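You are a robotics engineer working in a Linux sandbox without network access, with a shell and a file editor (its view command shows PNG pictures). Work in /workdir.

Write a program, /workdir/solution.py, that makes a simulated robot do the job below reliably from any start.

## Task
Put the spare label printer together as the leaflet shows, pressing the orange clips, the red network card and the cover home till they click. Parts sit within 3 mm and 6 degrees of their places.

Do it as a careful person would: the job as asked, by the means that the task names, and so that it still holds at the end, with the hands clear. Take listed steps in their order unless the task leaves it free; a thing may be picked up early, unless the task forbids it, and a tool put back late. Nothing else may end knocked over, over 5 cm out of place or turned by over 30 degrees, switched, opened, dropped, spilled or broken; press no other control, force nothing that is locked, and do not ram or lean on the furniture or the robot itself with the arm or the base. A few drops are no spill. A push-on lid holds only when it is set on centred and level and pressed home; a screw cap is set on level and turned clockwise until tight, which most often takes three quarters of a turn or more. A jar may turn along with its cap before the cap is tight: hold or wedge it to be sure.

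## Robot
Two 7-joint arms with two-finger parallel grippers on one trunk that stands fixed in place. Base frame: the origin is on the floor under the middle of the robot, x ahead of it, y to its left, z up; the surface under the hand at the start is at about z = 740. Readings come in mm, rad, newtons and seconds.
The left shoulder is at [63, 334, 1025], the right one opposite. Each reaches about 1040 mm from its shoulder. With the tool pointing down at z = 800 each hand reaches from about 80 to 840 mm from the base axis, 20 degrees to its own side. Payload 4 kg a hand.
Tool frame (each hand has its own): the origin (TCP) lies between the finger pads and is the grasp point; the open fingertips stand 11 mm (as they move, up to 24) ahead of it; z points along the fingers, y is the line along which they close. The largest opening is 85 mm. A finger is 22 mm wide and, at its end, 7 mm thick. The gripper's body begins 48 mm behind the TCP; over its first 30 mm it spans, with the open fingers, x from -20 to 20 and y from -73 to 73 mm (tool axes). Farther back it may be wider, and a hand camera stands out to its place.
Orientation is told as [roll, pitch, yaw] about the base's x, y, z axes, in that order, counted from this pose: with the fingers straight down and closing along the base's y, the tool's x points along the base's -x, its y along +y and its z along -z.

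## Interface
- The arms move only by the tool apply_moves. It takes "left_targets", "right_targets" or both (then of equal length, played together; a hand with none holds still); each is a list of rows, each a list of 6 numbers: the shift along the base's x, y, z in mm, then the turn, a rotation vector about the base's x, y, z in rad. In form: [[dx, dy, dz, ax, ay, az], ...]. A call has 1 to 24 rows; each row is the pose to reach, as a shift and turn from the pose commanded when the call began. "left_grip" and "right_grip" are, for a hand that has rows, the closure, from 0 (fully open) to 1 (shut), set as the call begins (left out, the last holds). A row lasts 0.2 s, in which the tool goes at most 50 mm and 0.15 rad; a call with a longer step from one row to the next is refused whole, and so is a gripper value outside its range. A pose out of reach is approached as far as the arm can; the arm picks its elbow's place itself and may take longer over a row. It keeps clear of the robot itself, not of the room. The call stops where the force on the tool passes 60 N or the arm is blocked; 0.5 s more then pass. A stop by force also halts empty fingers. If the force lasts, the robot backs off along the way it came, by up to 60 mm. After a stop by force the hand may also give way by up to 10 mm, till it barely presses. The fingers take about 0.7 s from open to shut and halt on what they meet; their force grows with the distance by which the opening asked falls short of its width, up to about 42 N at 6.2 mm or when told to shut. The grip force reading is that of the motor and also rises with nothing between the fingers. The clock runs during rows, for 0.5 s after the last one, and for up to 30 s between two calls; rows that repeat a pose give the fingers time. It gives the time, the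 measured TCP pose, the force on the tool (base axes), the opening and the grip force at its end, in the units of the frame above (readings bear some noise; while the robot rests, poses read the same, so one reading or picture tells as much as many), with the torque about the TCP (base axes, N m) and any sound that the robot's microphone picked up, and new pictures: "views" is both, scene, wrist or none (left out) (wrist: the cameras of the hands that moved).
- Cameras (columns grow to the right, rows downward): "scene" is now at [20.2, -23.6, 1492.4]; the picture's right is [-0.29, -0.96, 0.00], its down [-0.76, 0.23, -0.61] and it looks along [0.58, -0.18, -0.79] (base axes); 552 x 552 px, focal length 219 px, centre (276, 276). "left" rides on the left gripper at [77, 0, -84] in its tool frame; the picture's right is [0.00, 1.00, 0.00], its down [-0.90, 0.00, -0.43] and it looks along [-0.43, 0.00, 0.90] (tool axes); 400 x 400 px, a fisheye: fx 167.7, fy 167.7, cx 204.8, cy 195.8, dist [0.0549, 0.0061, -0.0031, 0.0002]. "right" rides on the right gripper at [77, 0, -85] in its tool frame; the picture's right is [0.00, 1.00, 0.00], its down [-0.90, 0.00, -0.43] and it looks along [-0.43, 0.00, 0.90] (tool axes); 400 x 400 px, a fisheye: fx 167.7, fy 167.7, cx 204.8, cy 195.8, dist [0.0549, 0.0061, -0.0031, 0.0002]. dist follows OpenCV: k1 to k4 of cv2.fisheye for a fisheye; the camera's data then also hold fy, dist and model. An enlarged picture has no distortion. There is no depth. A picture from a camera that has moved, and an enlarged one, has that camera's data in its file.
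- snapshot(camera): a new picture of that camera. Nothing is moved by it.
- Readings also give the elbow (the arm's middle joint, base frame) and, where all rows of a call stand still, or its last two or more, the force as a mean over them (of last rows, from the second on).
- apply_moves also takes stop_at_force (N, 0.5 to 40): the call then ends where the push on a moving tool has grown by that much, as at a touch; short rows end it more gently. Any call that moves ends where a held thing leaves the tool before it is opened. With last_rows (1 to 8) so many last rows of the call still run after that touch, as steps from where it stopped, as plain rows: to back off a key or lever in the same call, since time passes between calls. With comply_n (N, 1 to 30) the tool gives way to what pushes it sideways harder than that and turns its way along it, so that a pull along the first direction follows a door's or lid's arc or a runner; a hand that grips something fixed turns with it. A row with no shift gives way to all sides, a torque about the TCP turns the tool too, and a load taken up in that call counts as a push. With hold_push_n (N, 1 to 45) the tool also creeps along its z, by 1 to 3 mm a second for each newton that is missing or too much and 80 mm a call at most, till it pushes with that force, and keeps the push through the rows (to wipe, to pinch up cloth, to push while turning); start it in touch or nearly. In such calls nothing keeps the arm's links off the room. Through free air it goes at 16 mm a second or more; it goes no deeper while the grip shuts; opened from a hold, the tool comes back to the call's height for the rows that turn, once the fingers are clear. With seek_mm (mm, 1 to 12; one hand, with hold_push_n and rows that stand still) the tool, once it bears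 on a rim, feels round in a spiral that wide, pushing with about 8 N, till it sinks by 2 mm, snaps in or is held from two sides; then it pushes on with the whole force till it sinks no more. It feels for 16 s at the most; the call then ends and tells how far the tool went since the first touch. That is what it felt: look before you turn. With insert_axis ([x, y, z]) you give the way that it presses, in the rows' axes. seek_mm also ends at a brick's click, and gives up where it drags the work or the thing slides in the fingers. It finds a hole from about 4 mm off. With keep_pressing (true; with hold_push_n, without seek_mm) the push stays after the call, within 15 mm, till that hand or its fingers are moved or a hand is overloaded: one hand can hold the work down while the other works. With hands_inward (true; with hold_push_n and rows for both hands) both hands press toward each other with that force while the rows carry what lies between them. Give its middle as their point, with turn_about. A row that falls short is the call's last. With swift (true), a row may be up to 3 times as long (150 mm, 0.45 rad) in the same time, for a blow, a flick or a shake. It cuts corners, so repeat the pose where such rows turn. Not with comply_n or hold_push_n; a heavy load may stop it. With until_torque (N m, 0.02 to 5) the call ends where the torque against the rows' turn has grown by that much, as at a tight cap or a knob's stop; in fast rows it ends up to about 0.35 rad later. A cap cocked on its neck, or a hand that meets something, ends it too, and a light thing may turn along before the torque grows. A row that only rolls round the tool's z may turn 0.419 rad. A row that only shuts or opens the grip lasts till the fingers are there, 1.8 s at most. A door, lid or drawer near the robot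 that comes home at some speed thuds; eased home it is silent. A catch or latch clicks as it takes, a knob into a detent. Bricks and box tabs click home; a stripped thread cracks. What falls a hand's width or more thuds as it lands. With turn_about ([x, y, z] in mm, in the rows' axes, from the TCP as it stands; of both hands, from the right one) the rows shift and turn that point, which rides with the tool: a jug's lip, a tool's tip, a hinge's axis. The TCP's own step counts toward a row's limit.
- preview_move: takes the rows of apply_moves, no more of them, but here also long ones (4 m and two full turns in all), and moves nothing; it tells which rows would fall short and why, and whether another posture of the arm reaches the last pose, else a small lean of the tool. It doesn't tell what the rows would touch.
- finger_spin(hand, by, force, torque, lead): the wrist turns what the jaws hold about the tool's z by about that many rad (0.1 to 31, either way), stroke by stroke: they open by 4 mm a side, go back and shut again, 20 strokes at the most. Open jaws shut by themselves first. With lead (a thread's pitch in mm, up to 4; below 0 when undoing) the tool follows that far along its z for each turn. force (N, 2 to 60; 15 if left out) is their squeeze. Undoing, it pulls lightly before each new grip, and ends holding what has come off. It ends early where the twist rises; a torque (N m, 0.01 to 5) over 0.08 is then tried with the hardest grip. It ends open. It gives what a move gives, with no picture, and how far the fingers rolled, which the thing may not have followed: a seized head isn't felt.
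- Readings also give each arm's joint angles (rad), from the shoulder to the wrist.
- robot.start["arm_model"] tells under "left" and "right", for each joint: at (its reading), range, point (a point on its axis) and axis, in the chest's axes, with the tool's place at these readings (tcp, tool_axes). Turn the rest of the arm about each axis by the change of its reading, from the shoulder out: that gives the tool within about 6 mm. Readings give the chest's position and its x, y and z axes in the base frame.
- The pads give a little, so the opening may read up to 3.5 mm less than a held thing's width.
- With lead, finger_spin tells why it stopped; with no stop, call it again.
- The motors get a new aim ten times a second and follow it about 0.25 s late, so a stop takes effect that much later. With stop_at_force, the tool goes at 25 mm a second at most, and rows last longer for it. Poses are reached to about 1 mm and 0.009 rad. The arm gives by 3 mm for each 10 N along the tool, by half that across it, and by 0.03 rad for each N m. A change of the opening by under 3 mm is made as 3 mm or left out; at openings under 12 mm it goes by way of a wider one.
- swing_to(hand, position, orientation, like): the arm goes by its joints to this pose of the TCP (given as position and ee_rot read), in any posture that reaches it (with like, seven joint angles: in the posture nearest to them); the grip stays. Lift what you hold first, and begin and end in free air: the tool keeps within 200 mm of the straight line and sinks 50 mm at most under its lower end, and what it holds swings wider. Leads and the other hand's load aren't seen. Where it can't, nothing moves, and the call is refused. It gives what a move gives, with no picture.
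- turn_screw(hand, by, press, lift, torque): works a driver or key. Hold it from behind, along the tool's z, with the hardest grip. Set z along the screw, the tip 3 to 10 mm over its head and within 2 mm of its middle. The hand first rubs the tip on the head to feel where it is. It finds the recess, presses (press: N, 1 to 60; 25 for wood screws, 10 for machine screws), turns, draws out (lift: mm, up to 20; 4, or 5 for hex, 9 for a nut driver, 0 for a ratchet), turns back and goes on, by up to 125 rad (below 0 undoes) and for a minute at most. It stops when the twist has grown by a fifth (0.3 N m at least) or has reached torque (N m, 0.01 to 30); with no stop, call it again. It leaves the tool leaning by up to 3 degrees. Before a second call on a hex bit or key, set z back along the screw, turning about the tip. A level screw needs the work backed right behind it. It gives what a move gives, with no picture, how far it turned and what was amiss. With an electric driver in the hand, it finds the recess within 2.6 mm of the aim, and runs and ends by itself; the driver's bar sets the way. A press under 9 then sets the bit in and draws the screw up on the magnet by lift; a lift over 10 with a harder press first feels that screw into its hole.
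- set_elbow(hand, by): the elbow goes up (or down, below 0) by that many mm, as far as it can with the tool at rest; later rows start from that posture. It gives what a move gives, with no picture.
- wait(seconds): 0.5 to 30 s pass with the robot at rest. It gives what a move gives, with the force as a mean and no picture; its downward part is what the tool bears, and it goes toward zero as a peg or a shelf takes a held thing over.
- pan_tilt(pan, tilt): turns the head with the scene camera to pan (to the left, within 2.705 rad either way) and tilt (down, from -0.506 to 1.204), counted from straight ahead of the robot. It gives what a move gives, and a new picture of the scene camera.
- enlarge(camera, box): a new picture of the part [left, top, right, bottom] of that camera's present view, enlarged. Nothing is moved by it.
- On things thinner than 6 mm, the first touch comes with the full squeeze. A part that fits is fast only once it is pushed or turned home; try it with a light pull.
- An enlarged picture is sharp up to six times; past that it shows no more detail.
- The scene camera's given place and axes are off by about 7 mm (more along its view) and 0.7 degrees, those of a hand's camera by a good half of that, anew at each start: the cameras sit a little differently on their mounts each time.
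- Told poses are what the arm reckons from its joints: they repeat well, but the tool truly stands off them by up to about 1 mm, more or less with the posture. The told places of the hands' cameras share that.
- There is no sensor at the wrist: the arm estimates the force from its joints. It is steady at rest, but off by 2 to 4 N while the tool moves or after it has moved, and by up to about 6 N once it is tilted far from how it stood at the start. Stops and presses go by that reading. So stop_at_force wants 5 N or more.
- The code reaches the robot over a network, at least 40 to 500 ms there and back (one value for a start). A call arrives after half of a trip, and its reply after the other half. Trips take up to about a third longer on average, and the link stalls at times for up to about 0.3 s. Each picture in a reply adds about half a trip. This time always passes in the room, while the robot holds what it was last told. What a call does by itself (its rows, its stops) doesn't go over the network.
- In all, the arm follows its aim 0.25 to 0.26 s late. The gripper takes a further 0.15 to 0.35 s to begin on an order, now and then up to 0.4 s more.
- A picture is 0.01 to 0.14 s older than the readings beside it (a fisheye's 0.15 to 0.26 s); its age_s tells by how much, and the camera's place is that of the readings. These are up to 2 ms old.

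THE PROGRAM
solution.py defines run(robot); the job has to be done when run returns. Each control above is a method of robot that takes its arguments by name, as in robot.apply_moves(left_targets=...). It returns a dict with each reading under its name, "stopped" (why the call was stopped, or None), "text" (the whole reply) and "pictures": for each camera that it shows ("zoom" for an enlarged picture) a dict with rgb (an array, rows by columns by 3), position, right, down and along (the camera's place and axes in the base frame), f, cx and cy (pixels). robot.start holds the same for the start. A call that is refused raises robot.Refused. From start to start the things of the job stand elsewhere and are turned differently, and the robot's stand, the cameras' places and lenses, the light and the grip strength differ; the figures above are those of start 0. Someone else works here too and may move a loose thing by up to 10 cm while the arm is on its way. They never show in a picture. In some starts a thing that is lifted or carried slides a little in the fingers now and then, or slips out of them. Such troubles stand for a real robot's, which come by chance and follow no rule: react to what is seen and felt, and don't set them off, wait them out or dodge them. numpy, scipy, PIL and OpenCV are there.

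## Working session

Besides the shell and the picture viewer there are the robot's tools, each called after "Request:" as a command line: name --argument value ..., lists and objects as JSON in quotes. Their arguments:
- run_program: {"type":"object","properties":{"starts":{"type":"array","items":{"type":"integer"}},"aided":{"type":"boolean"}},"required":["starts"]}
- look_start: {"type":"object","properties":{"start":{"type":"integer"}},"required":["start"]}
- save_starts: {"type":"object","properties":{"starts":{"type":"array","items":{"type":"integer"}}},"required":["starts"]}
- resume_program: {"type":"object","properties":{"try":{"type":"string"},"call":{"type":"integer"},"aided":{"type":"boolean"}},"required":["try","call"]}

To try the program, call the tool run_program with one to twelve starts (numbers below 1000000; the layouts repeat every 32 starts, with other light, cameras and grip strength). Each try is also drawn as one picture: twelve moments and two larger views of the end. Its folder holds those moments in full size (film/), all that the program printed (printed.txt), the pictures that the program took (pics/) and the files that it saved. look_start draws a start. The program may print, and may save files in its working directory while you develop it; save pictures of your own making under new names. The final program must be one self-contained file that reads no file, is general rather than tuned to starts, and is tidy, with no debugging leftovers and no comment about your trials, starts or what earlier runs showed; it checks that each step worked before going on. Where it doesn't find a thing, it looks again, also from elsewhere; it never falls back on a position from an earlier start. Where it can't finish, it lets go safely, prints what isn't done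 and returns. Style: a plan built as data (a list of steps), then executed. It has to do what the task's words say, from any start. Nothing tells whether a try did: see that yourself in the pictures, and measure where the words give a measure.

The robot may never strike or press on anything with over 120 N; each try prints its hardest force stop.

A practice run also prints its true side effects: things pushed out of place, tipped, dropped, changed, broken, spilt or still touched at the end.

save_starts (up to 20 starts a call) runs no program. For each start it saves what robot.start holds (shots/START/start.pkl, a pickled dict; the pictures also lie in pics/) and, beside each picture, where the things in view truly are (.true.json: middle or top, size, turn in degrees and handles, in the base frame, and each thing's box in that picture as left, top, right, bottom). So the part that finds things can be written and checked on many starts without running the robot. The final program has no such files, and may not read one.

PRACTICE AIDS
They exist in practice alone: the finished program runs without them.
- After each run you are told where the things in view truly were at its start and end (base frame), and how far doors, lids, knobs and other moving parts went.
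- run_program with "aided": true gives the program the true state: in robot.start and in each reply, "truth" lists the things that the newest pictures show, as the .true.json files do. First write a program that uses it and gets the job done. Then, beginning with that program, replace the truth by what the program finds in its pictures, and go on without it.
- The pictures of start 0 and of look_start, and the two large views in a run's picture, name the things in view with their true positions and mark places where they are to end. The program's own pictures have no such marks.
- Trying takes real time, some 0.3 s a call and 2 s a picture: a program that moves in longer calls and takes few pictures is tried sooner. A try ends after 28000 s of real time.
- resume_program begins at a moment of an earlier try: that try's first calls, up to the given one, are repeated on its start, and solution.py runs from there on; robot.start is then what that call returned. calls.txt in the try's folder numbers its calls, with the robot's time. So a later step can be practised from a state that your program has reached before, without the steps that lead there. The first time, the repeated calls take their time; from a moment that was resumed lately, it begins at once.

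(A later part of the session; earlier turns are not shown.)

Request:
run_program --starts '[41,37,38,39]' --aided true

```text
start 41: the program ran to its end; ended at 3395 s after 1959 calls; force stops 0; side effects: none; picture: runs/028_start41/film.png
truly, at the start (base frame, mm): spare printer base middle [579.0, -298.0, 767.0], turned -91.0 degrees; platen roller middle [559.0, -100.0, 757.0], turned 6.0 degrees; print head middle [447.0, -94.0, 751.0], turned 175.0 degrees; peel bar middle [471.0, -14.0, 754.0], turned -34.0 degrees; narrow label roll middle [734.0, -83.0, 777.0], turned 6.0 degrees; roll guide middle [377.0, 115.0, 767.0], turned 72.0 degrees; roll guide middle [889.0, -24.0, 767.0], turned 15.0 degrees; battery pack middle [330.0, -396.0, 768.0], turned 153.0 degrees; bearing clip middle [462.0, -574.0, 748.0], turned -132.0 degrees; bearing clip middle [402.0, -361.0, 748.0], turned 113.0 degrees; network card middle [773.0, 123.0, 746.0], turned -55.0 degrees; spare printer cover middle [619.0, -585.0, 771.0], turned -127.0 degrees; thumb nut middle [515.0, 178.0, 748.0], turned 90.0 degrees; thumb nut middle [573.0, 178.0, 748.0], turned 90.0 degrees; thumb nut middle [515.0, 238.0, 748.0], turned 90.0 degrees; thumb nut middle [573.0, 238.0, 748.0], turned 90.0 degrees
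truly, at the end (base frame, mm): spare printer base middle [579.0, -298.0, 767.0], turned -91.0 degrees; platen roller middle [525.0, -294.0, 772.0], turned 0.0 degrees; print head middle [542.0, -298.0, 791.0], turned -90.0 degrees; peel bar middle [487.0, -296.0, 766.0], turned -90.0 degrees; narrow label roll middle [629.0, -299.0, 792.0], turned 179.0 degrees; roll guide middle [629.0, -262.0, 779.0], turned 89.0 degrees; roll guide middle [629.0, -335.0, 779.0], turned -90.0 degrees; battery pack middle [629.0, -360.0, 780.0], turned -91.0 degrees; bearing clip middle [525.0, -343.0, 789.0], turned 90.0 degrees; bearing clip middle [525.0, -251.0, 789.0], turned 90.0 degrees; network card middle [630.0, -236.0, 778.0], turned -91.0 degrees; spare printer cover middle [591.0, -298.0, 816.0], turned 89.0 degrees; thumb nut middle [515.0, 238.0, 748.0], turned 90.0 degrees; guide rail middle [640.0, 355.0, 756.0], turned 0.0 degrees; thumb nut middle [573.0, 238.0, 748.0], turned 90.0 degrees; guide rail middle [640.0, 303.0, 756.0], turned 0.0 degrees
peel bar: the bar is not where it was
network card: the card is not where it was
The printer is put together. [1438 s real, 943 in calls]

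start 37: the program ran to its end; ended at 2998 s after 1330 calls; force stops 0; side effects: none; picture: runs/028_start37/film.png
truly, at the start (base frame, mm): spare printer base middle [637.0, -326.0, 767.0], turned -87.0 degrees; platen roller middle [574.0, -124.0, 757.0], turned -2.0 degrees; print head middle [402.0, -332.0, 751.0], turned 124.0 degrees; peel bar middle [446.0, -99.0, 754.0], turned 134.0 degrees; narrow label roll middle [749.0, -133.0, 777.0], turned -2.0 degrees; roll guide middle [802.0, -9.0, 767.0], turned 111.0 degrees; roll guide middle [689.0, 2.0, 767.0], turned 172.0 degrees; battery pack middle [532.0, -537.0, 768.0], turned -156.0 degrees; bearing clip middle [418.0, -613.0, 748.0], turned -87.0 degrees; bearing clip middle [479.0, -367.0, 748.0], turned -108.0 degrees; network card middle [862.0, -69.0, 746.0], turned -22.0 degrees; spare printer cover middle [677.0, -557.0, 771.0], turned -104.0 degrees; thumb nut middle [515.0, 178.0, 748.0], turned 90.0 degrees; thumb nut middle [573.0, 178.0, 748.0], turned 90.0 degrees; thumb nut middle [515.0, 238.0, 748.0], turned 90.0 degrees; thumb nut middle [573.0, 238.0, 748.0], turned 90.0 degrees
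truly, at the end (base frame, mm): spare printer base middle [637.0, -326.0, 767.0], turned -87.0 degrees; platen roller middle [583.0, -326.0, 772.0], turned 3.0 degrees; print head middle [402.0, -332.0, 751.0], turned 124.0 degrees; peel bar middle [446.0, -99.0, 754.0], turned 134.0 degrees; narrow label roll middle [749.0, -133.0, 777.0], turned -2.0 degrees; roll guide middle [802.0, -9.0, 767.0], turned 111.0 degrees; roll guide middle [689.0, 2.0, 767.0], turned 172.0 degrees; battery pack middle [532.0, -537.0, 768.0], turned -156.0 degrees; bearing clip middle [580.0, -283.0, 789.0], turned -86.0 degrees; bearing clip middle [559.0, -345.0, 760.0], turned -74.0 degrees; network card middle [862.0, -69.0, 746.0], turned -22.0 degrees; spare printer cover middle [677.0, -557.0, 771.0], turned -104.0 degrees; thumb nut middle [515.0, 238.0, 748.0], turned 90.0 degrees; guide rail middle [640.0, 355.0, 756.0], turned 0.0 degrees; thumb nut middle [573.0, 238.0, 748.0], turned 90.0 degrees; guide rail middle [640.0, 303.0, 756.0], turned 0.0 degrees
right clip: the clip can't be taken where it lies
right clip: the clip can't be taken where it lies
right clip: the clip can't be taken where it lies
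right clip: the clip can't be taken where it lies
right clip: the clip can't be taken where it lies
right clip: the clip can't be taken where it lies
right clip: the clip can't be taken where it lies
Not done: right clip, print head, peel bar, label roll, left guide, right guide, network card, battery, cover [1549 s real, 692 in calls]

start 38: the program ran to its end; ended at 2750 s after 1464 calls; force stops 0; side effects: none; picture: runs/028_start38/film.png
truly, at the start (base frame, mm): spare printer base middle [608.0, -343.0, 767.0], turned -161.0 degrees; platen roller middle [529.0, -102.0, 757.0], turned 0.0 degrees; print head middle [597.0, -65.0, 759.0], turned 108.0 degrees; peel bar middle [562.0, 49.0, 754.0], turned -125.0 degrees; narrow label roll middle [705.0, -105.0, 777.0], turned 0.0 degrees; roll guide middle [641.0, 103.0, 767.0], turned -174.0 degrees; roll guide middle [800.0, -67.0, 767.0], turned 48.0 degrees; battery pack middle [472.0, -525.0, 768.0], turned 15.0 degrees; bearing clip middle [533.0, -593.0, 748.0], turned 138.0 degrees; bearing clip middle [405.0, -321.0, 748.0], turned 53.0 degrees; network card middle [794.0, 23.0, 746.0], turned -160.0 degrees; spare printer cover middle [687.0, -608.0, 771.0], turned 3.0 degrees; guide rail middle [640.0, 355.0, 756.0], turned 0.0 degrees; guide rail middle [640.0, 303.0, 756.0], turned 0.0 degrees; track roller middle [625.0, 794.0, 762.0], turned 90.0 degrees; thumb nut middle [515.0, 238.0, 748.0], turned 90.0 degrees
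truly, at the end (base frame, mm): spare printer base middle [604.0, -346.0, 767.0], turned -160.0 degrees; platen roller middle [588.0, -294.0, 772.0], turned -70.0 degrees; print head middle [592.0, -311.0, 791.0], turned -160.0 degrees; peel bar middle [573.0, -259.0, 766.0], turned -161.0 degrees; narrow label roll middle [622.0, -392.0, 792.0], turned 110.0 degrees; roll guide middle [656.0, -381.0, 779.0], turned 20.0 degrees; roll guide middle [586.0, -405.0, 779.0], turned -160.0 degrees; network card middle [680.0, -372.0, 778.0], turned 20.0 degrees; spare printer cover middle [608.0, -357.0, 816.0], turned 20.0 degrees; thumb nut middle [515.0, 238.0, 748.0], turned 90.0 degrees; guide rail middle [640.0, 355.0, 756.0], turned 0.0 degrees; thumb nut middle [573.0, 238.0, 748.0], turned 90.0 degrees; guide rail middle [640.0, 303.0, 756.0], turned 0.0 degrees; thumb nut middle [515.0, 178.0, 748.0], turned 90.0 degrees; thumb nut middle [573.0, 178.0, 748.0], turned 90.0 degrees; end stop middle [690.0, 245.0, 766.0], turned -90.0 degrees
battery: the battery slipped out of the fingers
The printer is put together. [1113 s real, 760 in calls]

start 39: the program ran to its end; ended at 5613 s after 2684 calls; force stops 0; side effects: none; picture: runs/028_start39/film.png
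truly, at the start (base frame, mm): spare printer base middle [627.0, -355.0, 767.0], turned -89.0 degrees; platen roller middle [536.0, -48.0, 757.0], turned -5.0 degrees; print head middle [370.0, -327.0, 751.0], turned 9.0 degrees; peel bar middle [664.0, 86.0, 754.0], turned -49.0 degrees; narrow label roll middle [711.0, -65.0, 777.0], turned -5.0 degrees; roll guide middle [313.0, -15.0, 767.0], turned 120.0 degrees; roll guide middle [478.0, 92.0, 767.0], turned 154.0 degrees; battery pack middle [420.0, -546.0, 768.0], turned -8.0 degrees; bearing clip middle [427.0, -193.0, 748.0], turned 159.0 degrees; bearing clip middle [465.0, -432.0, 748.0], turned 159.0 degrees; network card middle [827.0, 70.0, 746.0], turned 118.0 degrees; spare printer cover middle [659.0, -675.0, 771.0], turned -161.0 degrees; thumb nut middle [515.0, 178.0, 748.0], turned 90.0 degrees; thumb nut middle [573.0, 178.0, 748.0], turned 90.0 degrees; parts board middle [636.0, -59.0, 746.0], turned -95.0 degrees; thumb nut middle [515.0, 238.0, 748.0], turned 90.0 degrees
truly, at the end (base frame, mm): spare printer base middle [625.0, -355.0, 767.0], turned -89.0 degrees; platen roller middle [572.0, -352.0, 772.0], turned 1.0 degrees; print head middle [589.0, -355.0, 791.0], turned -89.0 degrees; peel bar middle [533.0, -357.0, 766.0], turned 92.0 degrees; narrow label roll middle [439.0, -549.0, 769.0], turned 120.0 degrees; roll guide middle [675.0, -316.0, 779.0], turned 91.0 degrees; roll guide middle [677.0, -383.0, 781.0], turned -89.0 degrees; battery pack middle [672.0, -402.0, 795.0], turned 106.0 degrees; bearing clip middle [573.0, -402.0, 789.0], turned 92.0 degrees; bearing clip middle [570.0, -310.0, 789.0], turned 92.0 degrees; network card middle [674.0, -291.0, 778.0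], turned 92.0 degrees; spare printer cover middle [659.0, -675.0, 771.0], turned -161.0 degrees; thumb nut middle [515.0, 238.0, 748.0], turned 90.0 degrees; guide rail middle [640.0, 355.0, 756.0], turned 0.0 degrees; thumb nut middle [573.0, 238.0, 748.0], turned 90.0 degrees; guide rail middle [640.0, 303.0, 756.0], turned 0.0 degrees
label roll: the roll is not where it was
label roll: the roll met something on its way in
right guide: it has been knocked out of its place
label roll: the printer is not where it was
label roll: the roll met something on its way in
label roll: the roll met something on its way in
label roll: the roll met something on its way in
Not done: label roll, left guide, right guide, battery, cover [3001 s real, 1494 in calls]
```

```bash
cd /workdir; ls; ls src dev; wc -l src/*; cat dev/mk.sh dev/final.sh
```

```text
data
dev
pics
runs
shots
solution.py
src
start0
dev:
base.pkl
base2.pkl
basefit.py
common.py
det.py
drop.py
e1.py
e2.py
e3.py
e4.py
e5.py
e6.py
e7.py
e8.py
fallplan.py
falls.py
falls.txt
final.sh
log.py
log.sh
log2.sh
mk.sh
mont.py
note.py
par.sh
partfit.py
plan_test.py
show.py
sub.py
sv.py
tools.py

src:
a_geom.py
b_shapes.py
c1_view.py
c2_kinds.py
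c3_sight.py
d_arm.py
e_plan.py
f_cell.py
g_work.py
  201 src/a_geom.py
  110 src/b_shapes.py
  201 src/c1_view.py
   82 src/c2_kinds.py
  401 src/c3_sight.py
  160 src/d_arm.py
  204 src/e_plan.py
  274 src/f_cell.py
  309 src/g_work.py
 1942 total
#!/bin/bash
cd /workdir; cat src/*.py "$@" > solution.py; python3 -c "import ast;ast.parse(open('/workdir/solution.py').read())"
#!/bin/bash
# the program without the development notes
cd /workdir; cat src/*.py | grep -v '^ *note(' | grep -v 'print(step.label, "direct"' > ${1:-solution.py}; python3 -c "import ast;ast.parse(open('${1:-solution.py}').read())"
```

```bash
cd /workdir; cat src/g_work.py
```

```text
# ---------------------------------------------------------------------------
# The handling
# ---------------------------------------------------------------------------
TOUCH = 7.0
ATTEMPTS = 20


class Fitter:
    def __init__(self, robot, plan):
        self.right, self.left = Arm(robot, "right"), Arm(robot, "left")
        self.bench = Bench(self.right, Counter(step.kind for step in plan))
        self.plan, self.mishaps, self.failed_grasps = plan, (Trouble, robot.Refused), []

    # -- small moves -------------------------------------------------------------
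    @staticmethod
    def creep(arm, target, step=3.0, force=TOUCH):
        """A short straight move that ends at a touch; tells whether it did."""
        return arm.follow([target], step, 0.03, stop_at_force=force) is not None

    @staticmethod
    def align(arm, target):
        for _ in range(3):
            if max(gap(arm.tool, target)) > 0.15:
                arm.follow([target], 4, 0.03, 3)

    def take_posture(self):
        """Bring both arms into the elbow-up posture that the planning assumes."""
        self.left.swing(self.left.from_polar(PARKED["left"]))
        self.right.swing(self.right.from_polar(SURVEY[0]))

    def park(self, arm):
        target = arm.from_polar(PARKED[arm.side])
        if gap(arm.tool, target)[0] > 20:
            self.bench.travel(arm, target)

    def check_load(self, arm, needed=False):
        """See that the thing is still held, and where the camera allows it, how."""
        if arm.opening < arm.load.width - 3:
            raise Trouble(f"the {arm.load.thing.kind.name} is no longer in the fingers")
        if arm is self.bench.arm:
            self.bench.sight_load(needed)

    # -- taking and leaving --------------------------------------------------------
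    def approach(self, thing, move):
        """Bring the open fingers round the thing; gives False, with the hand clear, if it lies otherwise."""
        arm, tool, views = move.arm, move.tool @ move.skew, []
        planned = thing.frame @ tool
        if arm.opening > move.openings[0]:
            arm.set_fingers(move.openings[0])
        self.bench.travel(arm, backed(planned))
        if arm.opening < move.openings[0] - 1.5:
            arm.set_fingers(move.openings[0])
        for distance in (BACK_OFF, 25):
            if self.creep(arm, backed(thing.frame @ tool, distance), 5):
                raise Trouble(f"the fingers met something above the {thing.kind.name}")
            if arm is self.bench.arm:
                self.bench.sight(thing, views)
            if max(gap(thing.frame @ tool, planned)) > 5:
                arm.follow([backed(arm.tool, BACK_OFF - distance)], 10)
                return False
        grasp = thing.frame @ tool
        self.align(arm, backed(grasp, 25))
        if self.creep(arm, grasp) and gap(arm.tool, grasp)[0] > 2:
            raise Trouble(f"the fingers met something beside the {thing.kind.name}")
        return True

    def lift(self, thing, move):
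        """Shut the fingers on the thing and raise it."""
        arm = move.arm
        place = move.skew @ inv(arm.tool) @ thing.frame
        place[1, 3] = inv(move.tool)[1, 3]
        arm.set_fingers(0)
        if not -3.5 < arm.opening - move.width < 2.5 + 25 * abs(move.skew[0, 1]):
            message = f"the fingers shut to {arm.opening:.0f} mm on the {thing.kind.name}"
            arm.set_fingers(move.openings[0])
            raise Trouble(message)
        arm.load = Load(thing, place, min(arm.opening, move.width))
        if self.creep(arm, shifted(arm.tool, 20 * UP), 5, 15):
            self.let_go(arm, move.openings[0])
            raise Trouble(f"the {thing.kind.name} is caught")
        arm.follow([shifted(arm.tool, 30 * UP)], 15)

    def pick(self, thing, move):
        """Take the thing up; gives False if the move has to be planned anew."""
        self.failed_grasps.append(thing.frame @ move.tool @ move.skew)
        if not self.approach(thing, move):
            return False
        self.lift(thing, move)
        self.failed_grasps.pop()
        self.check_load(move.arm)
        return True

    @staticmethod
    def let_go(arm, opening):
        arm.load.thing.frame, arm.load = arm.tool @ arm.load.place, None
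        arm.set_fingers(opening)
        arm.follow([backed(arm.tool, 24)], 4, rest=0)
        arm.follow([backed(arm.tool, BACK_OFF - 24)], 20)

    def set_down(self, arm, goal, opening, look=True):
        thing = arm.load.thing
        self.bench.travel(arm, shifted(goal, 40 * UP) @ inv(arm.load.place))
        if look:
            self.check_load(arm)
            self.align(arm, shifted(goal, 40 * UP) @ inv(arm.load.place))
        if not self.creep(arm, shifted(goal, 8 * UP) @ inv(arm.load.place), 4):
            self.creep(arm, shifted(goal, -6 * UP) @ inv(arm.load.place), 1.0)
        note("down", thing, 0, arm.tool @ arm.load.place, goal)
        self.let_go(arm, opening)
        thing.frame = laid_flat(thing.kind, goal, BENCH)

    def stow(self, arm):
        """Put what the hand holds down on a free place, as it is held."""
        thing, place, width = arm.load
        goals, costs = resting_goals(thing, self.bench.area, self.bench.cloud(thing), self.right)
        tools = goals @ inv(place)
        best = np.argmin(costs + handiness(arm, tools) + 20 * (1 + tools[:, 2, 2]) ** 2)
        self.set_down(arm, goals[best], width + 10, look=False)

    def recover(self):
        """After a mishap: empty the hands safely and get them clear."""
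        for arm in (self.right, self.left):
            arm.call("wait", seconds=1.0)
            if arm.load and arm.opening < arm.load.width - 3:
                self.bench.things.remove(arm.load.thing)
                arm.load = None
            if arm.load:
                self.stow(arm)
            elif arm.tool[2, 3] < CRUISE + 20:
                self.creep(arm, backed(arm.tool, 40), 5, 15)
        self.park(self.left)

    def withdraw(self):
        """Leave the work with both hands empty and clear of it."""
        for _ in range(3):
            try:
                self.recover()
                self.park(self.right)
                return
            except self.mishaps as trouble:
                print(f"leaving the work: {trouble}")
        for arm in (self.right, self.left):
            if arm.load:
                self.creep(arm, shifted(arm.tool, (BENCH - arm.tool[2, 3]) * UP), 4)
                self.let_go(arm, arm.load.width + 10)

    # -- fitting -------------------------------------------------------------------
    def insert(self, step, move):
        """Lower the held part into its place and let go of it; gives its pose in the printer."""
        arm, bench = self.right, self.bench
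        thing, place = arm.load.thing, inv(bench.base.frame) @ move.goal

        def above(height):
            return shifted(bench.base.frame @ place, height * UP) @ inv(arm.load.place)

        def aim(height):
            self.check_load(arm, needed=True)
            if not aside:
                bench.sight_base(carry(bench.base.frame, place[:3, 3]))
            room = clearance(hand_shape(move.openings[1]), above(0), bench.cloud(thing))
            if room < 0.2 or gap(above(0), move.goal @ move.tool)[1] > 20:
                raise Trouble(f"the {thing.kind.name} has shifted too far in the fingers")
            self.align(arm, above(height))

        def is_down():
            return (arm.tool - above(0))[2, 3] < step.catch + np.clip(step.sink / 2, 2, 3.5)

        high = max(CRUISE + 8 - lowest(thing.shape, move.goal), step.sink + 20)
        aside = 75 * (thing.kind.name == "cover")
        for attempt in range(3):
            if attempt:
                self.creep(arm, shifted(arm.tool, (above(high) - arm.tool)[2, 3] * UP), 5, 15)
            if aside:
                bench.travel(arm, above(high) @ pose(-aside * X))
                self.check_load(arm)
                bench.sight_base(carry(above(0), [aside, 0, 80]))
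            if aside or not attempt:
                bench.travel(arm, above(high))
            aim(high)
            if self.creep(arm, above(step.sink + 5), 5):
                raise Trouble(f"the {thing.kind.name} met something on its way in")
            aim(step.sink + 5)
            self.creep(arm, above(-4), 1.5)
            note("in", thing, 0, arm.tool @ arm.load.place, bench.base.frame @ place)
            if attempt and not is_down():
                arm.press(12, seek_mm=3)
                note("seek", thing, 0, arm.tool @ arm.load.place, bench.base.frame @ place)
            if is_down():
                break
        else:
            raise Trouble(f"the {thing.kind.name} does not go in")
        for force in (30, 42):
            if step.catch and self.clicks_missing(step):
                arm.press(force)
                note("pressed " + arm.sounds, thing, 0, arm.tool @ arm.load.place, bench.base.frame @ place)
        self.let_go(arm, move.openings[1])
        return place

    def clicks_missing(self, step):
        """Tells whether the step's click is still to come, or a part has been heard to pop out again."""
        sounds = self.right.sounds
        return sounds.count("snap") + sounds.count("click") < bool(step.catch) + sounds.count("pop")

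    def press_home(self, thing):
        """Press on the top of a part with the shut fingers."""
        arm = self.right
        top = carry(thing.frame, [0, 0, thing.shape.high[2]])
        numbers = arm.polar(pose(top + fingertip(0) * UP, HAND_DOWN))
        tool = arm.from_polar(np.r_[numbers[:5], 0])
        self.bench.travel(arm, backed(tool, 30))
        arm.set_fingers(0)
        self.creep(arm, backed(tool, -4), 1.5)
        arm.press(40)
        arm.follow([backed(tool, 30)], 6)

    def finish(self, step, thing, place):
        """Count the part as seated if it is seen in its place, pressed home if it should click."""
        seated = self.bench.inspect(thing, place)
        earlier = [t for t in self.bench.things if t.seated and t.seated.catch and step.kind != "cover"]
        for part in [thing] * bool(step.catch) + earlier * ("pop" in self.right.sounds):
            if seated and self.clicks_missing(step):
                self.press_home(part)
                seated = self.bench.inspect(thing, place)
        if seated:
            thing.seated, self.right.sounds = step, ""
        return seated

    def choose(self, step):
        """The best next move for a step: straight into the printer, or else to a handier place."""
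        bench, loose, failed = self.bench, self.bench.loose(step.kind), self.failed_grasps
        if not loose:
            raise Trouble(f"no {step.kind} is in view")
        loose.sort(key=lambda thing: np.linalg.norm(thing.middle - carry(bench.base.frame, step.place[:3, 3])))
        for thing in loose:
            goals = np.array([bench.base.frame @ step.place @ pose(rotation=turn) for turn in thing.kind.turns])
            move = best_move(self.right, thing, goals, np.zeros(len(goals)), bench.cloud(thing), failed, True)
            if move:
                return thing, move, True
        for skew, arm, thing in itertools.product((0, 12, -12, 24, -24, 36, -36), (self.right, self.left), loose):
            cloud = bench.cloud(thing)
            move = best_move(arm, thing, *resting_goals(thing, bench.area, cloud, self.right), cloud, failed, skew=skew)
            if move:
                return thing, move, False
        raise Trouble(f"the {step.kind} can't be taken where it lies")

    def advance(self, step):
        """One move toward the end of a step."""
        home = self.bench.base.frame @ step.place
        for thing in self.bench.loose(step.kind):
            if max(misfit(thing.kind, thing.frame, home)) < 2 and self.finish(step, thing, step.place):
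                return
        thing, move, fitting = self.choose(step)
        print(step.label, "direct" if fitting else "via", move.arm.side, round(move.cost, 1), move.width, move.openings)
        lay = thing.frame
        if move.arm is self.left:
            self.park(self.right)
        if self.pick(thing, move):
            if fitting:
                self.finish(step, thing, self.insert(step, move))
            else:
                thing.left_poses.append(lay)
                self.set_down(move.arm, move.goal, move.openings[1])
        self.park(self.left)

    def pending(self):
        return [step for step in self.plan if not any(thing.seated is step for thing in self.bench.things)]

    def work(self):
        """Always work at the first step that isn't seen to be done; after a mishap, look everything over first."""
        attempts, surveys, surveyed, doubted = Counter(), Counter(), False, None
        while self.pending() and attempts[self.pending()[0].label] < ATTEMPTS:
            step = self.pending()[0]
            try:
                if surveyed:
                    attempts[step.label] += 1
                    self.advance(step)
                    continue
                if self.bench.calibrated:
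                    self.recover()
                else:
                    self.take_posture()
                surveys[step.label] += 1
                self.bench.survey(doubted, OTHER_SIDES[(surveys[step.label] - 1) % len(OTHER_SIDES)])
                surveyed = True
            except self.mishaps as trouble:
                print(f"{step.label}: {trouble}")
                attempts[step.label] += not surveyed
                surveyed, doubted = False, step.kind


PLAN = [Step("platen roller", "roller", pose((0, -54.1, 31.5)), sink=16),
        Step("left clip", "clip", pose((-46, -54.1, 40.7)), sink=4, catch=0.7),
        Step("right clip", "clip", pose((46, -54.1, 40.7)), sink=4, catch=0.7),
        Step("print head", "head", pose((0, -37.07, 40)), sink=15),
        Step("peel bar", "bar", pose((0, -92, 12)), sink=30),
        Step("label roll", "roll", pose((0, 50, 51.7)), sink=10),
        Step("left guide", "guide", pose((-36.5, 50, 12), rot_z(180)), sink=8.2),
        Step("right guide", "guide", pose((36.5, 50, 12)), sink=8.2),
        Step("network card", "card", pose((-62, 50, 12)), sink=17.2, catch=4.5),
        Step("battery", "battery", pose((62, 50, 12)), sink=23.2),
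        Step("cover", "cover", pose((0, 12.5, 43)), sink=7.4, catch=1.3)]


def run(robot):
    fitter = Fitter(robot, PLAN)
    fitter.work()
    fitter.withdraw()
    left_over = [step.label for step in fitter.pending()]
    print("Not done: " + ", ".join(left_over) if left_over else "The printer is put together.")
```

```bash
cd /workdir; cat src/f_cell.py src/e_plan.py
```

```text
# ---------------------------------------------------------------------------
# The bench: what stands where, as seen by the right hand's camera
# ---------------------------------------------------------------------------
# Poses about the shoulder (see Arm.polar), and the parts of the picture that are enlarged at each
SURVEY = np.array([(bearing, 315, 1035, 0, 0, 0) for bearing in (-45, -10, 25, 60)]
                  + [(bearing, 495, 1035, 0, 0, 0) for bearing in (51, 28, 5, -18, -41)]
                  + [(bearing, 595, 1020, 0, -0.42, 0) for bearing in (-32, -8, 14, 29, 44)])
# Added to these poses in turn, so that a repeated survey looks from elsewhere
OTHER_SIDES = np.array([(0, 0, 0, 0, 0, 0), (-6, -15, 10, 0, 0, 15), (2, 0, 20, 0, 0, -18)])
TILES = ((80, 75, 220, 215), (190, 75, 330, 215))
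PARKED = {"left": (10, 380, 1050, 0, 0, 0), "right": (-35, 380, 1050, 0, 0, 0)}
# How a held part may have moved: across, between the pads and downward, then its turns about these
STAYING = (0.5, 0.5, 0.02, 0.1, 0.5, 0.5)
SINKING = (0.02, 0.5, 5, 0.1, 0.5, 0.5)
SLIDING = (5, 0.5, 5, 0.3, 8, 0.5)

# place: the part's pose in the printer; sink: how far it goes in between close walls;
# catch: for a part that clicks home, how far above its place it bears before it is pressed
Step = namedtuple("Step", "label kind place sink catch", defaults=(0,))
# place: the part's pose in the tool's frame
Load = namedtuple("Load", "thing place width")


class Bench:
    def __init__(self, arm, counts):
        self.arm, self.counts = arm, counts
        self.things, self.clutter, self.area = [], np.zeros((0, 3)), None
        self.base, self.calibrated, self.doubts, self.misses = None, False, Counter(), []
        # the latest pictures round the base, and the latest in which nothing lay astray in it
        self.round_views, self.tidy_views = [], []

    def require(self, score, least, complaint):
        """Complain of a poor fit; where the same doubt keeps coming up, a somewhat poorer one will do."""
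        if score < least * (1 - 0.1 * min(self.doubts[complaint], 3)):
            self.doubts[complaint] += 1
            raise Trouble(complaint)

    def cloud(self, without=None):
        return np.vstack([self.clutter, cloud_of([t for t in self.things if t is not without])])

    def screens(self, thing):
        return screens_of([t for t in neighbours(self.things, thing.middle, thing.shape.radius + 70) if t is not thing])

    def loose(self, name):
        return [t for t in self.things if t.kind.name == name and not t.seated]

    def move_base(self, frame):
        change, self.base.frame = frame @ inv(self.base.frame), frame
        for thing in self.things:
            if thing.seated:
                thing.frame = change @ thing.frame

    def travel(self, arm, target):
        held = arm.load and arm.load.thing
        stopped = arm.follow(route(arm, target, self.cloud(held), held and (held.shape, arm.load.place)))
        if stopped or gap(arm.tool, target)[0] > 6:
            raise Trouble(f"the {arm.side} hand did not get there ({stopped})")
        arm.raise_elbow()

    # -- looking over everything -------------------------------------------------
    def survey(self, doubted, aside):
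        """Look over the whole bench; parts of the doubted kind are searched for afresh, in every attitude."""
        arm, views = self.arm, []
        for numbers in SURVEY + aside:
            self.travel(arm, arm.from_polar(numbers))
            views += [arm.enlarge(tile) for tile in TILES]
        arm.bench = bench_colour(views)
        for view in views:
            view.bench = arm.bench
        self.area = bench_extent(views)
        self.find_base(views)
        base_in_sight = self.calibrate(views)
        fresh = [changes(view, before) for view, before in zip(self.round_views, self.tidy_views)]
        self.tidy_views = self.tidy_views or self.round_views
        views += self.round_views
        for thing in [t for t in self.things if not t.seated and t is not self.base]:
            if thing.kind.name == doubted or not self.confirm(thing, views):
                self.things.remove(thing)
        for kind in KINDS.values():
            self.find(kind, views, fresh, kind.name == doubted)
        for thing in [t for t in self.things if t.seated and base_in_sight and self.unseated(t)]:
            print(f"{thing.seated.label}: it has been knocked out of its place")
            self.things.remove(thing)
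            self.find(thing.kind, views, fresh, True)
        self.clutter = np.vstack([clutter_in(views, self.things, self.area), side_wall(self.area)])

    def unseated(self, thing):
        """Tells whether a part that lies loose in the printer is seen to have left its place."""
        views, screens = self.round_views, self.screens(thing)
        _, seen, whole = coverage(views, thing.shape, thing.frame, screens)
        if thing.seated.catch or seen < 0.4 * whole:
            return False
        score, _ = judge(views, thing.shape, thing.frame, (0.5,) * 6, FINE, screens, 0.2, 0.4)
        other, frame = judge(views, thing.shape, thing.frame, (3, 3, 5, 5, 5, 3), COARSE, screens, 0.2, 0.4)
        note("audit %.2f" % other, thing, score, frame)
        distance, angle = misfit(thing.kind, frame, thing.frame)
        return score < 0.33 or (other > 1.25 * score and (distance > 2.5 or angle > 5))

    def confirm(self, thing, views):
        """Tells whether a thing is still about where it was, and fixes its pose if so."""
        screens = self.screens(thing)
        chosen = best_views(views, thing.shape, thing.middle, screens, 4)
        score, frame = judge(chosen, thing.shape, thing.frame, ON_BENCH, COARSE, screens) if chosen else (0, None)
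        if score > 0.35 and thing is not self.base:
            thing.frame = frame
        return score > 0.35

    def find_base(self, views):
        if self.calibrated and self.confirm(self.base, views):
            return
        leaflet = [Thing(KINDS["leaflet"], f) for _, f in search(KINDS["leaflet"], views, [], self.area, [Z])[:1]]
        score, frame = (search(KINDS["base"], views, leaflet, self.area, [Z]) or [(0, None)])[0]
        note("find base 9 %.2f" % score, None, 0, None)
        if not self.calibrated:
            self.require(score, POSSIBLE, "the printer's base is not in view")
            self.base = Thing(KINDS["base"], frame)
            self.things = [self.base, *leaflet]
        elif score > LIKELY:
            self.move_base(frame)

    def look_round(self, thing):
        """Pictures of a thing from four sides."""
        arm, cloud, views = self.arm, self.cloud(), []
        numbers = arm.polar(pose(thing.middle + 153 * UP, HAND_DOWN))
        for spin in (-135, -45, 45, 135):
            sides = [np.r_[numbers[:5] - [0, inward, 0, 0, 0], spin] for inward in (0, 40, 80, 120)]
            tools = [within_reach(arm, arm.from_polar(side) @ pose(-25 * X)) for side in sides]
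            self.travel(arm, max(tools, key=lambda tool: clearance(hand_shape(round(arm.opening)), tool, cloud, 15)))
            views.append(arm.close_up(carry(thing.frame, thing.shape.corners), 4 if thing is self.base else 10))
        return views

    def calibrate(self, others):
        """Fix the base's pose and how the camera sits on the hand; gives False if the base is too much hidden."""
        seeing = [v for v in others if v.shows(v.project(carry(self.base.frame, BASE.skin[::20]))).mean() > 0.6]
        self.round_views = self.look_round(self.base)
        frame, mount, support = fit_mount(self.round_views + seeing, BASE, self.base.frame, self.arm.mount,
                                          (6, 4, 3, 2, 1.5, 1, 0.7, 0.5, 0.4), self.screens(self.base))
        note("calibrate", self.base, support, frame)
        if not self.calibrated:
            self.require(support, 0.4, "the printer's base does not fit its pictures")
        in_sight = support > 0.4 or not self.calibrated
        if in_sight:
            self.arm.mount, self.calibrated = mount, True
            self.move_base(frame)
        for view in others + self.round_views:
            view.mount = self.arm.mount
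        return in_sight

    def find(self, kind, views, fresh, doubted):
        """Add what is missing of a kind: first as it is set out, then on any side, then lying anyhow."""
        wanted = self.counts.get(kind.name, 1) - sum(thing.kind is kind for thing in self.things)
        enough, found, examined = SURE if doubted else 0.3, [], []
        ways = [lambda: search(kind, views, self.things, self.area, kind.rests[:1], wanted)]
        if kind.grips:
            storeys = [[height] for height in range(6, 100, 6)]
            ways += [lambda: search(kind, views, self.things, self.area, kind.rests, wanted),
                     lambda: search_tumbled(kind, views, fresh, self.things,
                                            seeds(kind, fresh, [], self.area, storeys)[:3]),
                     lambda: search_tumbled(kind, views, views, self.things,
                                            seeds(kind, views, self.things, self.area, storeys)[:4])]

        def lacking():
            return sum(score > enough for score, _ in found) < wanted

        for way in ways:
            for score, frame in distinct(kind, way())[:wanted + 1] if lacking() else []:
                note("find %s %d %.2f %s" % (kind.name, ways.index(way), score, carry(frame, kind.shape.middle).round()), None, 0, None)
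                if lacking() and score > POSSIBLE and lies_within(self.area, carry(frame, kind.shape.middle)):
                    if kind.grips and (doubted or score < SURE or way is not ways[0]):
                        score, frame = self.examine(kind, score, frame, examined)
                    found = distinct(kind, found + [(score, frame)])
        self.things += [Thing(kind, frame) for score, frame in found[:wanted] if score > LIKELY]

    def examine(self, kind, score, frame, examined):
        """Settle a find's score and pose from four sides; examined holds the places looked at, with their views."""
        thing = Thing(kind, frame)
        views = next((views for place, views in examined if np.linalg.norm(place - thing.middle) < 15), None)
        try:
            views = views or self.look_round(thing)
        except Trouble:
            return score, frame
        examined.append((thing.middle, views))
        score, frame = reconsider(kind, views, frame, self.things)
        note("examine", thing, score, frame)
        return score, frame

    # -- close looks -------------------------------------------------------------
    def sight(self, thing, views):
        """Fix a resting thing's pose from where the hand is now, and from the views taken on its way here.

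        A poor fit is let pass where the thing was missed before and a survey has found it there again.
        """
        kind, level = thing.kind, support_level(thing.middle, self.things)
        views.append(self.arm.close_up(carry(thing.frame, thing.shape.corners), 12))
        look = functools.partial(judge, views, thing.shape, screens=self.screens(thing), least=0.3, leeway=0.5)
        score, frame = best_of(look(thing.frame, lying(level), widths) for widths in (FINE, COARSE))
        if score < 0.62:
            freedom = (4, 4, 4 if len(views) > 1 else 0.01, 5, 5, 5)
            free = best_of(look(start, freedom, COARSE) for start in (frame, thing.frame))
            flat = look(laid_flat(kind, free[1], level), lying(level), COARSE)
            possible = lowest(thing.shape, free[1]) > BENCH - 2
            score, frame = best_of([(score, frame), (flat[0] / 1.1, flat[1]),
                                    (possible * free[0] / 1.25, squared(kind, free[1]))])
        note("sight", thing, score, frame)
        if score > 0.38:
            thing.frame = frame
        elif not any(same is kind and max(misfit(kind, thing.frame, missed)) < 6 for same, missed in self.misses):
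            self.misses.append((kind, thing.frame))
            raise Trouble(f"the {kind.name} is not where it was")

    def sight_base(self, near):
        """Fix the base's pose by its edges round a point."""
        view = self.arm.close_up(near + lattice(60, count=2), 0)
        frame, support = fit([view], BASE, self.base.frame, (1.5, 1.5, 0.3, 0.05, 0.05, 0.3), MEDIUM,
                             self.screens(self.base), pivot=near)
        note("base", self.base, support, frame)
        self.require(support, 0.4, "the printer is not where it was")
        self.move_base(frame)

    def sight_load(self, needed):
        """Fix how the held thing lies in the fingers; a poor fit is a mishap only if the pose is needed."""
        arm = self.arm
        thing, place, _ = arm.load
        view = arm.close_up(carry(arm.tool @ place, thing.shape.corners), 12)
        tool = view.tool
        thing.frame = tool @ place
        closing = tool[:3, 1]
        down = unit(closing * closing[2] - UP + 0.01 * tool[:3, 2])
        axes = np.c_[np.cross(closing, down), closing, down]
        look = functools.partial(judge, [view], thing.shape, screens=self.screens(thing), least=0.1, leeway=0.5,
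                                 axes=axes, pivot=carry(tool, [0, 0, fingertip(arm.opening) - 6]))
        score, frame = kept = best_of(look(thing.frame, STAYING, w) for w in (FINE, MEDIUM))
        sunk = best_of(look(thing.frame, SINKING, w) for w in (FINE, MEDIUM, COARSE))
        if sunk[0] > 1.15 * score or (sunk[0] > 0.92 * score and (sunk[1] - thing.frame)[:3, 3] @ down > 1.6):
            score, frame = sunk
        slid = best_of(look(f, SLIDING, w) for f in (thing.frame, frame) for w in (FINE, COARSE))
        if max(score, slid[0]) < 0.45:
            turned = [nudged(thing.frame, tool[:3, 3], np.r_[0, 0, 0, 0, a, 0], axes) for a in range(-60, 61, 10)]
            shifts = lattice(15, axes[:, 0], down, 9)
            far = best_of(look(best_shift([view], thing.shape, f, shifts)[1], SLIDING, COARSE) for f in turned)
            slid = best_of([slid, (far[0] / 1.15, far[1])])
        if slid[0] > 1.35 * score:
            score, frame = slid
        note("load %.2f %.2f %.2f" % (kept[0], sunk[0], slid[0]), thing, score, frame, tool)
        if needed:
            self.require(score, 0.35, f"the {thing.kind.name} is not seen in the fingers")
        if needed or score > 0.35:
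            thing.frame, arm.load = frame, arm.load._replace(place=inv(tool) @ frame)

    def inspect(self, thing, place):
        """Look at a part in the printer from four sides; tells whether it sits in its place."""
        self.round_views = views = self.look_round(self.base)
        frame, support = fit(views, BASE, self.base.frame, (3, 3, 0.3, 0.05, 0.05, 2), (3.0, *MEDIUM),
                             self.screens(self.base))
        note("round", self.base, support, frame)
        self.require(support, 0.4, "the printer is not where it was")
        self.move_base(frame)
        thing.frame = home = self.base.frame @ place
        look = functools.partial(judge, views, thing.shape, screens=self.screens(thing), least=0.2, leeway=0.4)
        (score, frame), *turned = (look(start, (1,) * 6, FINE) for start in look_alikes(thing.kind, home))
        other = best_of(look(home, (3, 3, 5, 5, 5, 3), widths) for widths in (FINE, COARSE))
        note("check %.2f" % other[0], thing, score, frame, home)
        score, frame = best_of([(score, frame), (other[0] / 1.25 * (score < 0.5), other[1]),
                                *((merit / 1.15, wrong) for merit, wrong in turned)])
        if score < 0.33:
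            raise Trouble(f"the {thing.kind.name} is not seen in its place")
        distance, angle = misfit(thing.kind, frame, home)
        if distance > 2.5 or angle > 5:
            thing.frame = frame
            return False
        self.tidy_views = views
        return True


# ---------------------------------------------------------------------------
# Choosing grasps, places and routes
# ---------------------------------------------------------------------------
BACK_OFF = 70.0
CRUISE = BENCH + 78
LEAST_ROOM = 0.7
STEEPEST = 62.0
RELAY_COST = 8.0

# tool: the tool's pose in the part's frame; skew: how it is turned from that until the fingers have squared the part;
# openings: for coming in to take it, and for letting it go
Move = namedtuple("Move", "cost arm tool skew width openings goal")


def clearance(shape, frame, cloud, limit=10.0):
    """The room between a shape and the cloud or the bench, up to a limit."""
    corners = carry(frame, shape.corners)
    near = cloud
    for axis in (2, 0, 1):
        near = near[np.abs(near[:, axis] - corners[:, axis].min() - np.ptp(corners[:, axis]) / 2)
                    < np.ptp(corners[:, axis]) / 2 + limit]
    near = carry(inv(frame), near)
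    near = near[np.all((near > shape.low - limit) & (near < shape.high + limit), axis=1)]
    return min(shape.distance(near).min(initial=limit), corners[:, 2].min() - BENCH)


def backed(tool, distance=BACK_OFF):
    return tool @ pose((0, 0, -distance))


@functools.lru_cache(maxsize=None)
def grasps_of(name):
    """The ways to take a part: tool poses in its frame, widths, the middles of the pads' contact, and costs."""
    kind, rows = KINDS[name], []
    for axis, spans in kind.grips:
        width, closing = spans[axis][1] - spans[axis][0], np.eye(3)[axis]
        face = np.array(list(itertools.product(*(
            [np.mean(span)] if i == axis else np.arange(span[0] + 0.5, span[1]) for i, span in enumerate(spans)))))
        for angle in range(0, 360, 15):
            along = rot(np.radians(angle) * closing) @ np.eye(3)[axis - 1]
            turn = np.c_[np.cross(closing, along), closing, along]
            across, middle, depth = (face @ turn).T
            for bite, offset in itertools.product(np.r_[4:16, 16:43:2], range(-16, 17, 4)):
                tip, side = depth.min() + bite, across.mean() + offset
                touched = face[(np.abs(across - side) < 11) & (depth < tip) & (depth > tip - 37)]
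                if len(touched) > 40:
                    tool = pose(turn @ [side, middle[0], tip - fingertip(width)], turn)
                    cost = 250 / len(touched) + 0.03 * abs(offset) + 0.04 * max(bite - 22, 0)
                    rows += [(tool @ pose(rotation=flip), width, touched.mean(0), cost) for flip in HALF_TURN]
    return [np.array(column) for column in zip(*rows)]


def finger_room(tool, width, own, others, slacks):
    """The best (room, opening) for fingers that come and go along the tool and rise with the part."""
    closed = hand_shape(round(width))
    most = min(clearance(closed, tool, others), 6)
    if most <= LEAST_ROOM:
        return most, width
    best, both = (0.0, width), np.vstack([own, others])
    for slack in slacks:
        opening = min(round(width + 2 * slack), round(FULL_OPENING))
        room = min(most, 0.8 * slack)
        for distance in (0, 12, 28, 48, BACK_OFF):
            if room > max(best[0], LEAST_ROOM):
                room = min(room, clearance(hand_shape(opening), backed(tool, distance), both))
        best = max(best, (room, opening))
    for rise in (15, 40, BACK_OFF):
        if best[0] > LEAST_ROOM:
            best = min(best, (clearance(closed, shifted(tool, rise * UP), others), best[1]))
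    return best


def handiness(arm, tools):
    """The cost of working at these tool poses; infinite where the arm can't come in and lift."""
    raised = tools.copy()
    raised[:, 2, 3] += BACK_OFF
    ease = np.min([arm.ease(frames) for frames in (tools, backed(tools), raised)], axis=0)
    return np.where(ease > 0, 3 * np.maximum(0.3 - ease, 0), np.inf)


def stance(kind, frames, per_degree=0.02, steepest=STEEPEST):
    """For part poses by grasps: the cost of the hand's lean, of its nearness to the bench, and of the lever."""
    tools, widths, centres, _ = grasps_of(kind.name)
    levers, heights = centres - kind.shape.middle, np.einsum("fi,gij->fgj", frames[:, 2], tools)
    lean = np.degrees(np.arccos(np.clip(-heights[..., 2], -1, 1)))
    lever = np.sqrt(np.maximum((levers ** 2).sum(1) - (frames[:, 2, :3] @ levers.T) ** 2, 0))
    room = heights[..., 3] - BENCH
    for width in np.unique(widths):
        corners = hand_shape(round(width)).corners
        room[:, widths == width] += [(row @ corners.T).min(1) for row in heights[:, widths == width, :3]]
    cost = per_degree * lean + 0.05 * lever + 4 / np.clip(room, 0.1, 6) - 4 / 6
    return np.where((lean < steepest) & (room > 1.2), cost, np.inf)


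def best_move(arm, thing, goals, goal_costs, others, failed, fitting=False, skew=0):
    """The best way for an arm to carry a thing to one of the goal poses, or None; failed tool poses are shunned."""
    tools, widths, _, costs = grasps_of(thing.kind.name)
    slacks, skew = (12, 9, 7) if skew else (9, 6, 3.5), pose(rotation=rot_z(skew))
    takes = thing.frame @ tools @ skew
    costs = costs + stance(thing.kind, thing.frame[None])[0]
    for tool in failed:
        costs += 4 * (np.abs(takes - tool)[:, :3] < [0.2, 0.2, 0.2, 6]).all((1, 2))
    usable = np.flatnonzero(np.isfinite(costs))
    costs[usable] += handiness(arm, takes[usable])
    _, firsts, alike = np.unique(goals[:, 2].round(3), axis=0, return_index=True, return_inverse=True)
    put_costs = stance(thing.kind, goals[firsts], *(0.1, 20) * fitting)
    bounds = costs + np.min([row + goal_costs[alike.ravel() == i].min() for i, row in enumerate(put_costs)], axis=0)
    points, best = cloud_of([Thing(thing.kind, np.eye(4))]), Move(np.inf, *[None] * 6)
    close = others[np.linalg.norm(others - thing.middle, axis=1) < thing.shape.radius + 45]
    for index in np.argsort(bounds)[:2500]:
        if bounds[index] + 1 >= best.cost:
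            break
        tool, take, width, taking = tools[index], takes[index], widths[index], None
        if clearance(hand_shape(round(width)), take, close, 1) <= LEAST_ROOM:
            continue
        totals = costs[index] + put_costs[alike.ravel(), index] + goal_costs + handiness(arm, goals @ tool)
        for choice in np.argsort(totals)[:3]:
            cost, goal = totals[choice], goals[choice]
            if cost + 1 >= best.cost or (taking and taking[0] <= LEAST_ROOM):
                break
            room, release = finger_room(goal @ tool, width, carry(goal, points), others, (5, 2.5))
            cost += 2 / room if room > LEAST_ROOM else np.inf
            if cost + 0.5 < best.cost:
                taking = taking or finger_room(take, width, carry(thing.frame, points), others, slacks)
                cost += 3 / taking[0] if taking[0] > LEAST_ROOM else np.inf
                if cost < best.cost:
                    best = Move(cost, arm, tool, skew, width, (taking[1], release), goal)
    return best if best.arm else None


def within_reach(arm, tool):
    """The pose, drawn toward the shoulder if it is too far."""
    wrist = backed(tool, arm.lengths[2])[:3, 3] - arm.shoulder
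    spare = np.sqrt(max((0.99 * arm.lengths[:2].sum()) ** 2 - wrist[2] ** 2, 0)) - np.linalg.norm(wrist[:2])
    return shifted(tool, unit(wrist * [1, 1, 0]) * min(spare, 0))


def route(arm, target, cloud, load=None):
    """Poses that lead to the target, over and round what stands on the bench; load is (shape, pose in the tool)."""
    bodies = [(hand_shape(round(arm.opening)), np.eye(4))] + [load] * (load is not None)

    def room(tool):
        return min(clearance(shape, tool @ place, cloud, 15) for shape, place in bodies)

    def raised(tool, extra, inward):
        rise = max(CRUISE + extra - min(lowest(shape, tool @ place) for shape, place in bodies), 0)
        return within_reach(arm, shifted(tool, rise * UP + inward * unit((arm.shoulder - tool[:3, 3]) * [1, 1, 0])))

    needed = min(room(arm.tool), max(room(target), 0), 14) - 1
    for inward, extra in itertools.product((0, 60, 140), (0, 30, 60, 110)):
        start, end = raised(arm.tool, extra, 0), raised(target, extra, 0)
        middle = arm.arc(raised(start, extra, inward), raised(end, extra, inward))
        path = [start, raised(start, extra, inward), *(raised(tool, extra, 0) for tool in middle), end, target]
        if all(room(between(a, b, share)) > needed for a, b in zip([arm.tool] + path, path)
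               for share in np.linspace(1, 0, int(gap(a, b)[0] / 30) + 1, endpoint=False)):
            return path
    raise Trouble("there is no free way for the hand")


@functools.lru_cache(maxsize=None)
def ways_on(name):
    """Each way to set a part down, as: its pose when let go and once at rest, grasps to go on with, and their costs.

    The costs are those of all the moves that remain until the part is held upright.
    """
    kind = KINDS[name]
    tools, _, _, costs = grasps_of(name)
    ups = [*kind.rests, *kind.leans] + [-up for up in kind.rests if up[2] == 0 and len(kind.turns) > 1]
    downs = np.array([resting(kind.shape, upright(np.array(up)), (0, 0), BENCH) for up in ups])
    rests = np.array([laid_flat(kind, frame, BENCH) for frame in downs])
    putting, taking = stance(kind, downs), costs + stance(kind, rests)
    onward = fitting = stance(kind, pose((0, 0, BENCH + 40))[None], 0.1, 20)[0]
    for _ in range(3):
        onward = np.minimum(fitting, RELAY_COST + (putting + (taking + onward).min(1, keepdims=True)).min(0))
    ways = []
    for down, rest, totals in zip(downs, rests, taking + onward):
        order = np.argsort(totals)[:max(np.isfinite(totals).sum(), 1)]
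        chosen = order[np.unique(tools[order, :3, :3].round(2) + 0.0, axis=0, return_index=True)[1]]
        ways.append((down, rest, tools[chosen], totals[chosen]))
    return ways


def resting_goals(thing, area, cloud, arm):
    """Free poses in which to leave a thing for this arm to go on with, and their costs."""
    inland = cv2.erode(area.astype(np.uint8), np.ones((45, 45), np.uint8), borderValue=0)
    places = AREA_LOW + CELL * 10 * np.argwhere(inland[::10, ::10])
    room = cKDTree(cloud[:, :2]).query(places)[0] - thing.shape.radius
    places, room = places[room > 15], room[room > 15]
    if not len(places):
        raise Trouble("the bench has no free place")
    costs = (np.linalg.norm(places - thing.middle[:2], axis=1) / 500 + 40 / np.minimum(room, 90)
             + (np.linalg.norm(places - arm.shoulder[:2], axis=1) / 120 - 4) ** 2)
    chosen = np.argsort(costs)[:20]
    spots = np.array([pose(np.r_[places[i], 0], rot_z(yaw)) for i in chosen for yaw in range(0, 360, 30)])
    goals, totals = [], []
    for down, rest, tools, onward in ways_on(thing.kind.name):
        handy = handiness(arm, (spots[:, None] @ rest @ tools).reshape(-1, 4, 4)).reshape(len(spots), -1)
        repeats = sum(np.einsum("gij,ij->g", (spots @ rest)[:, :3, :3], left[:3, :3]) > 2.8
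                      for left in thing.left_poses + [thing.frame])
        goals.append(spots @ down)
        totals.append(np.repeat(costs[chosen], 12) + np.minimum((handy + onward).min(1), 60) + RELAY_COST * repeats)
    return np.vstack(goals), np.hstack(totals)
```

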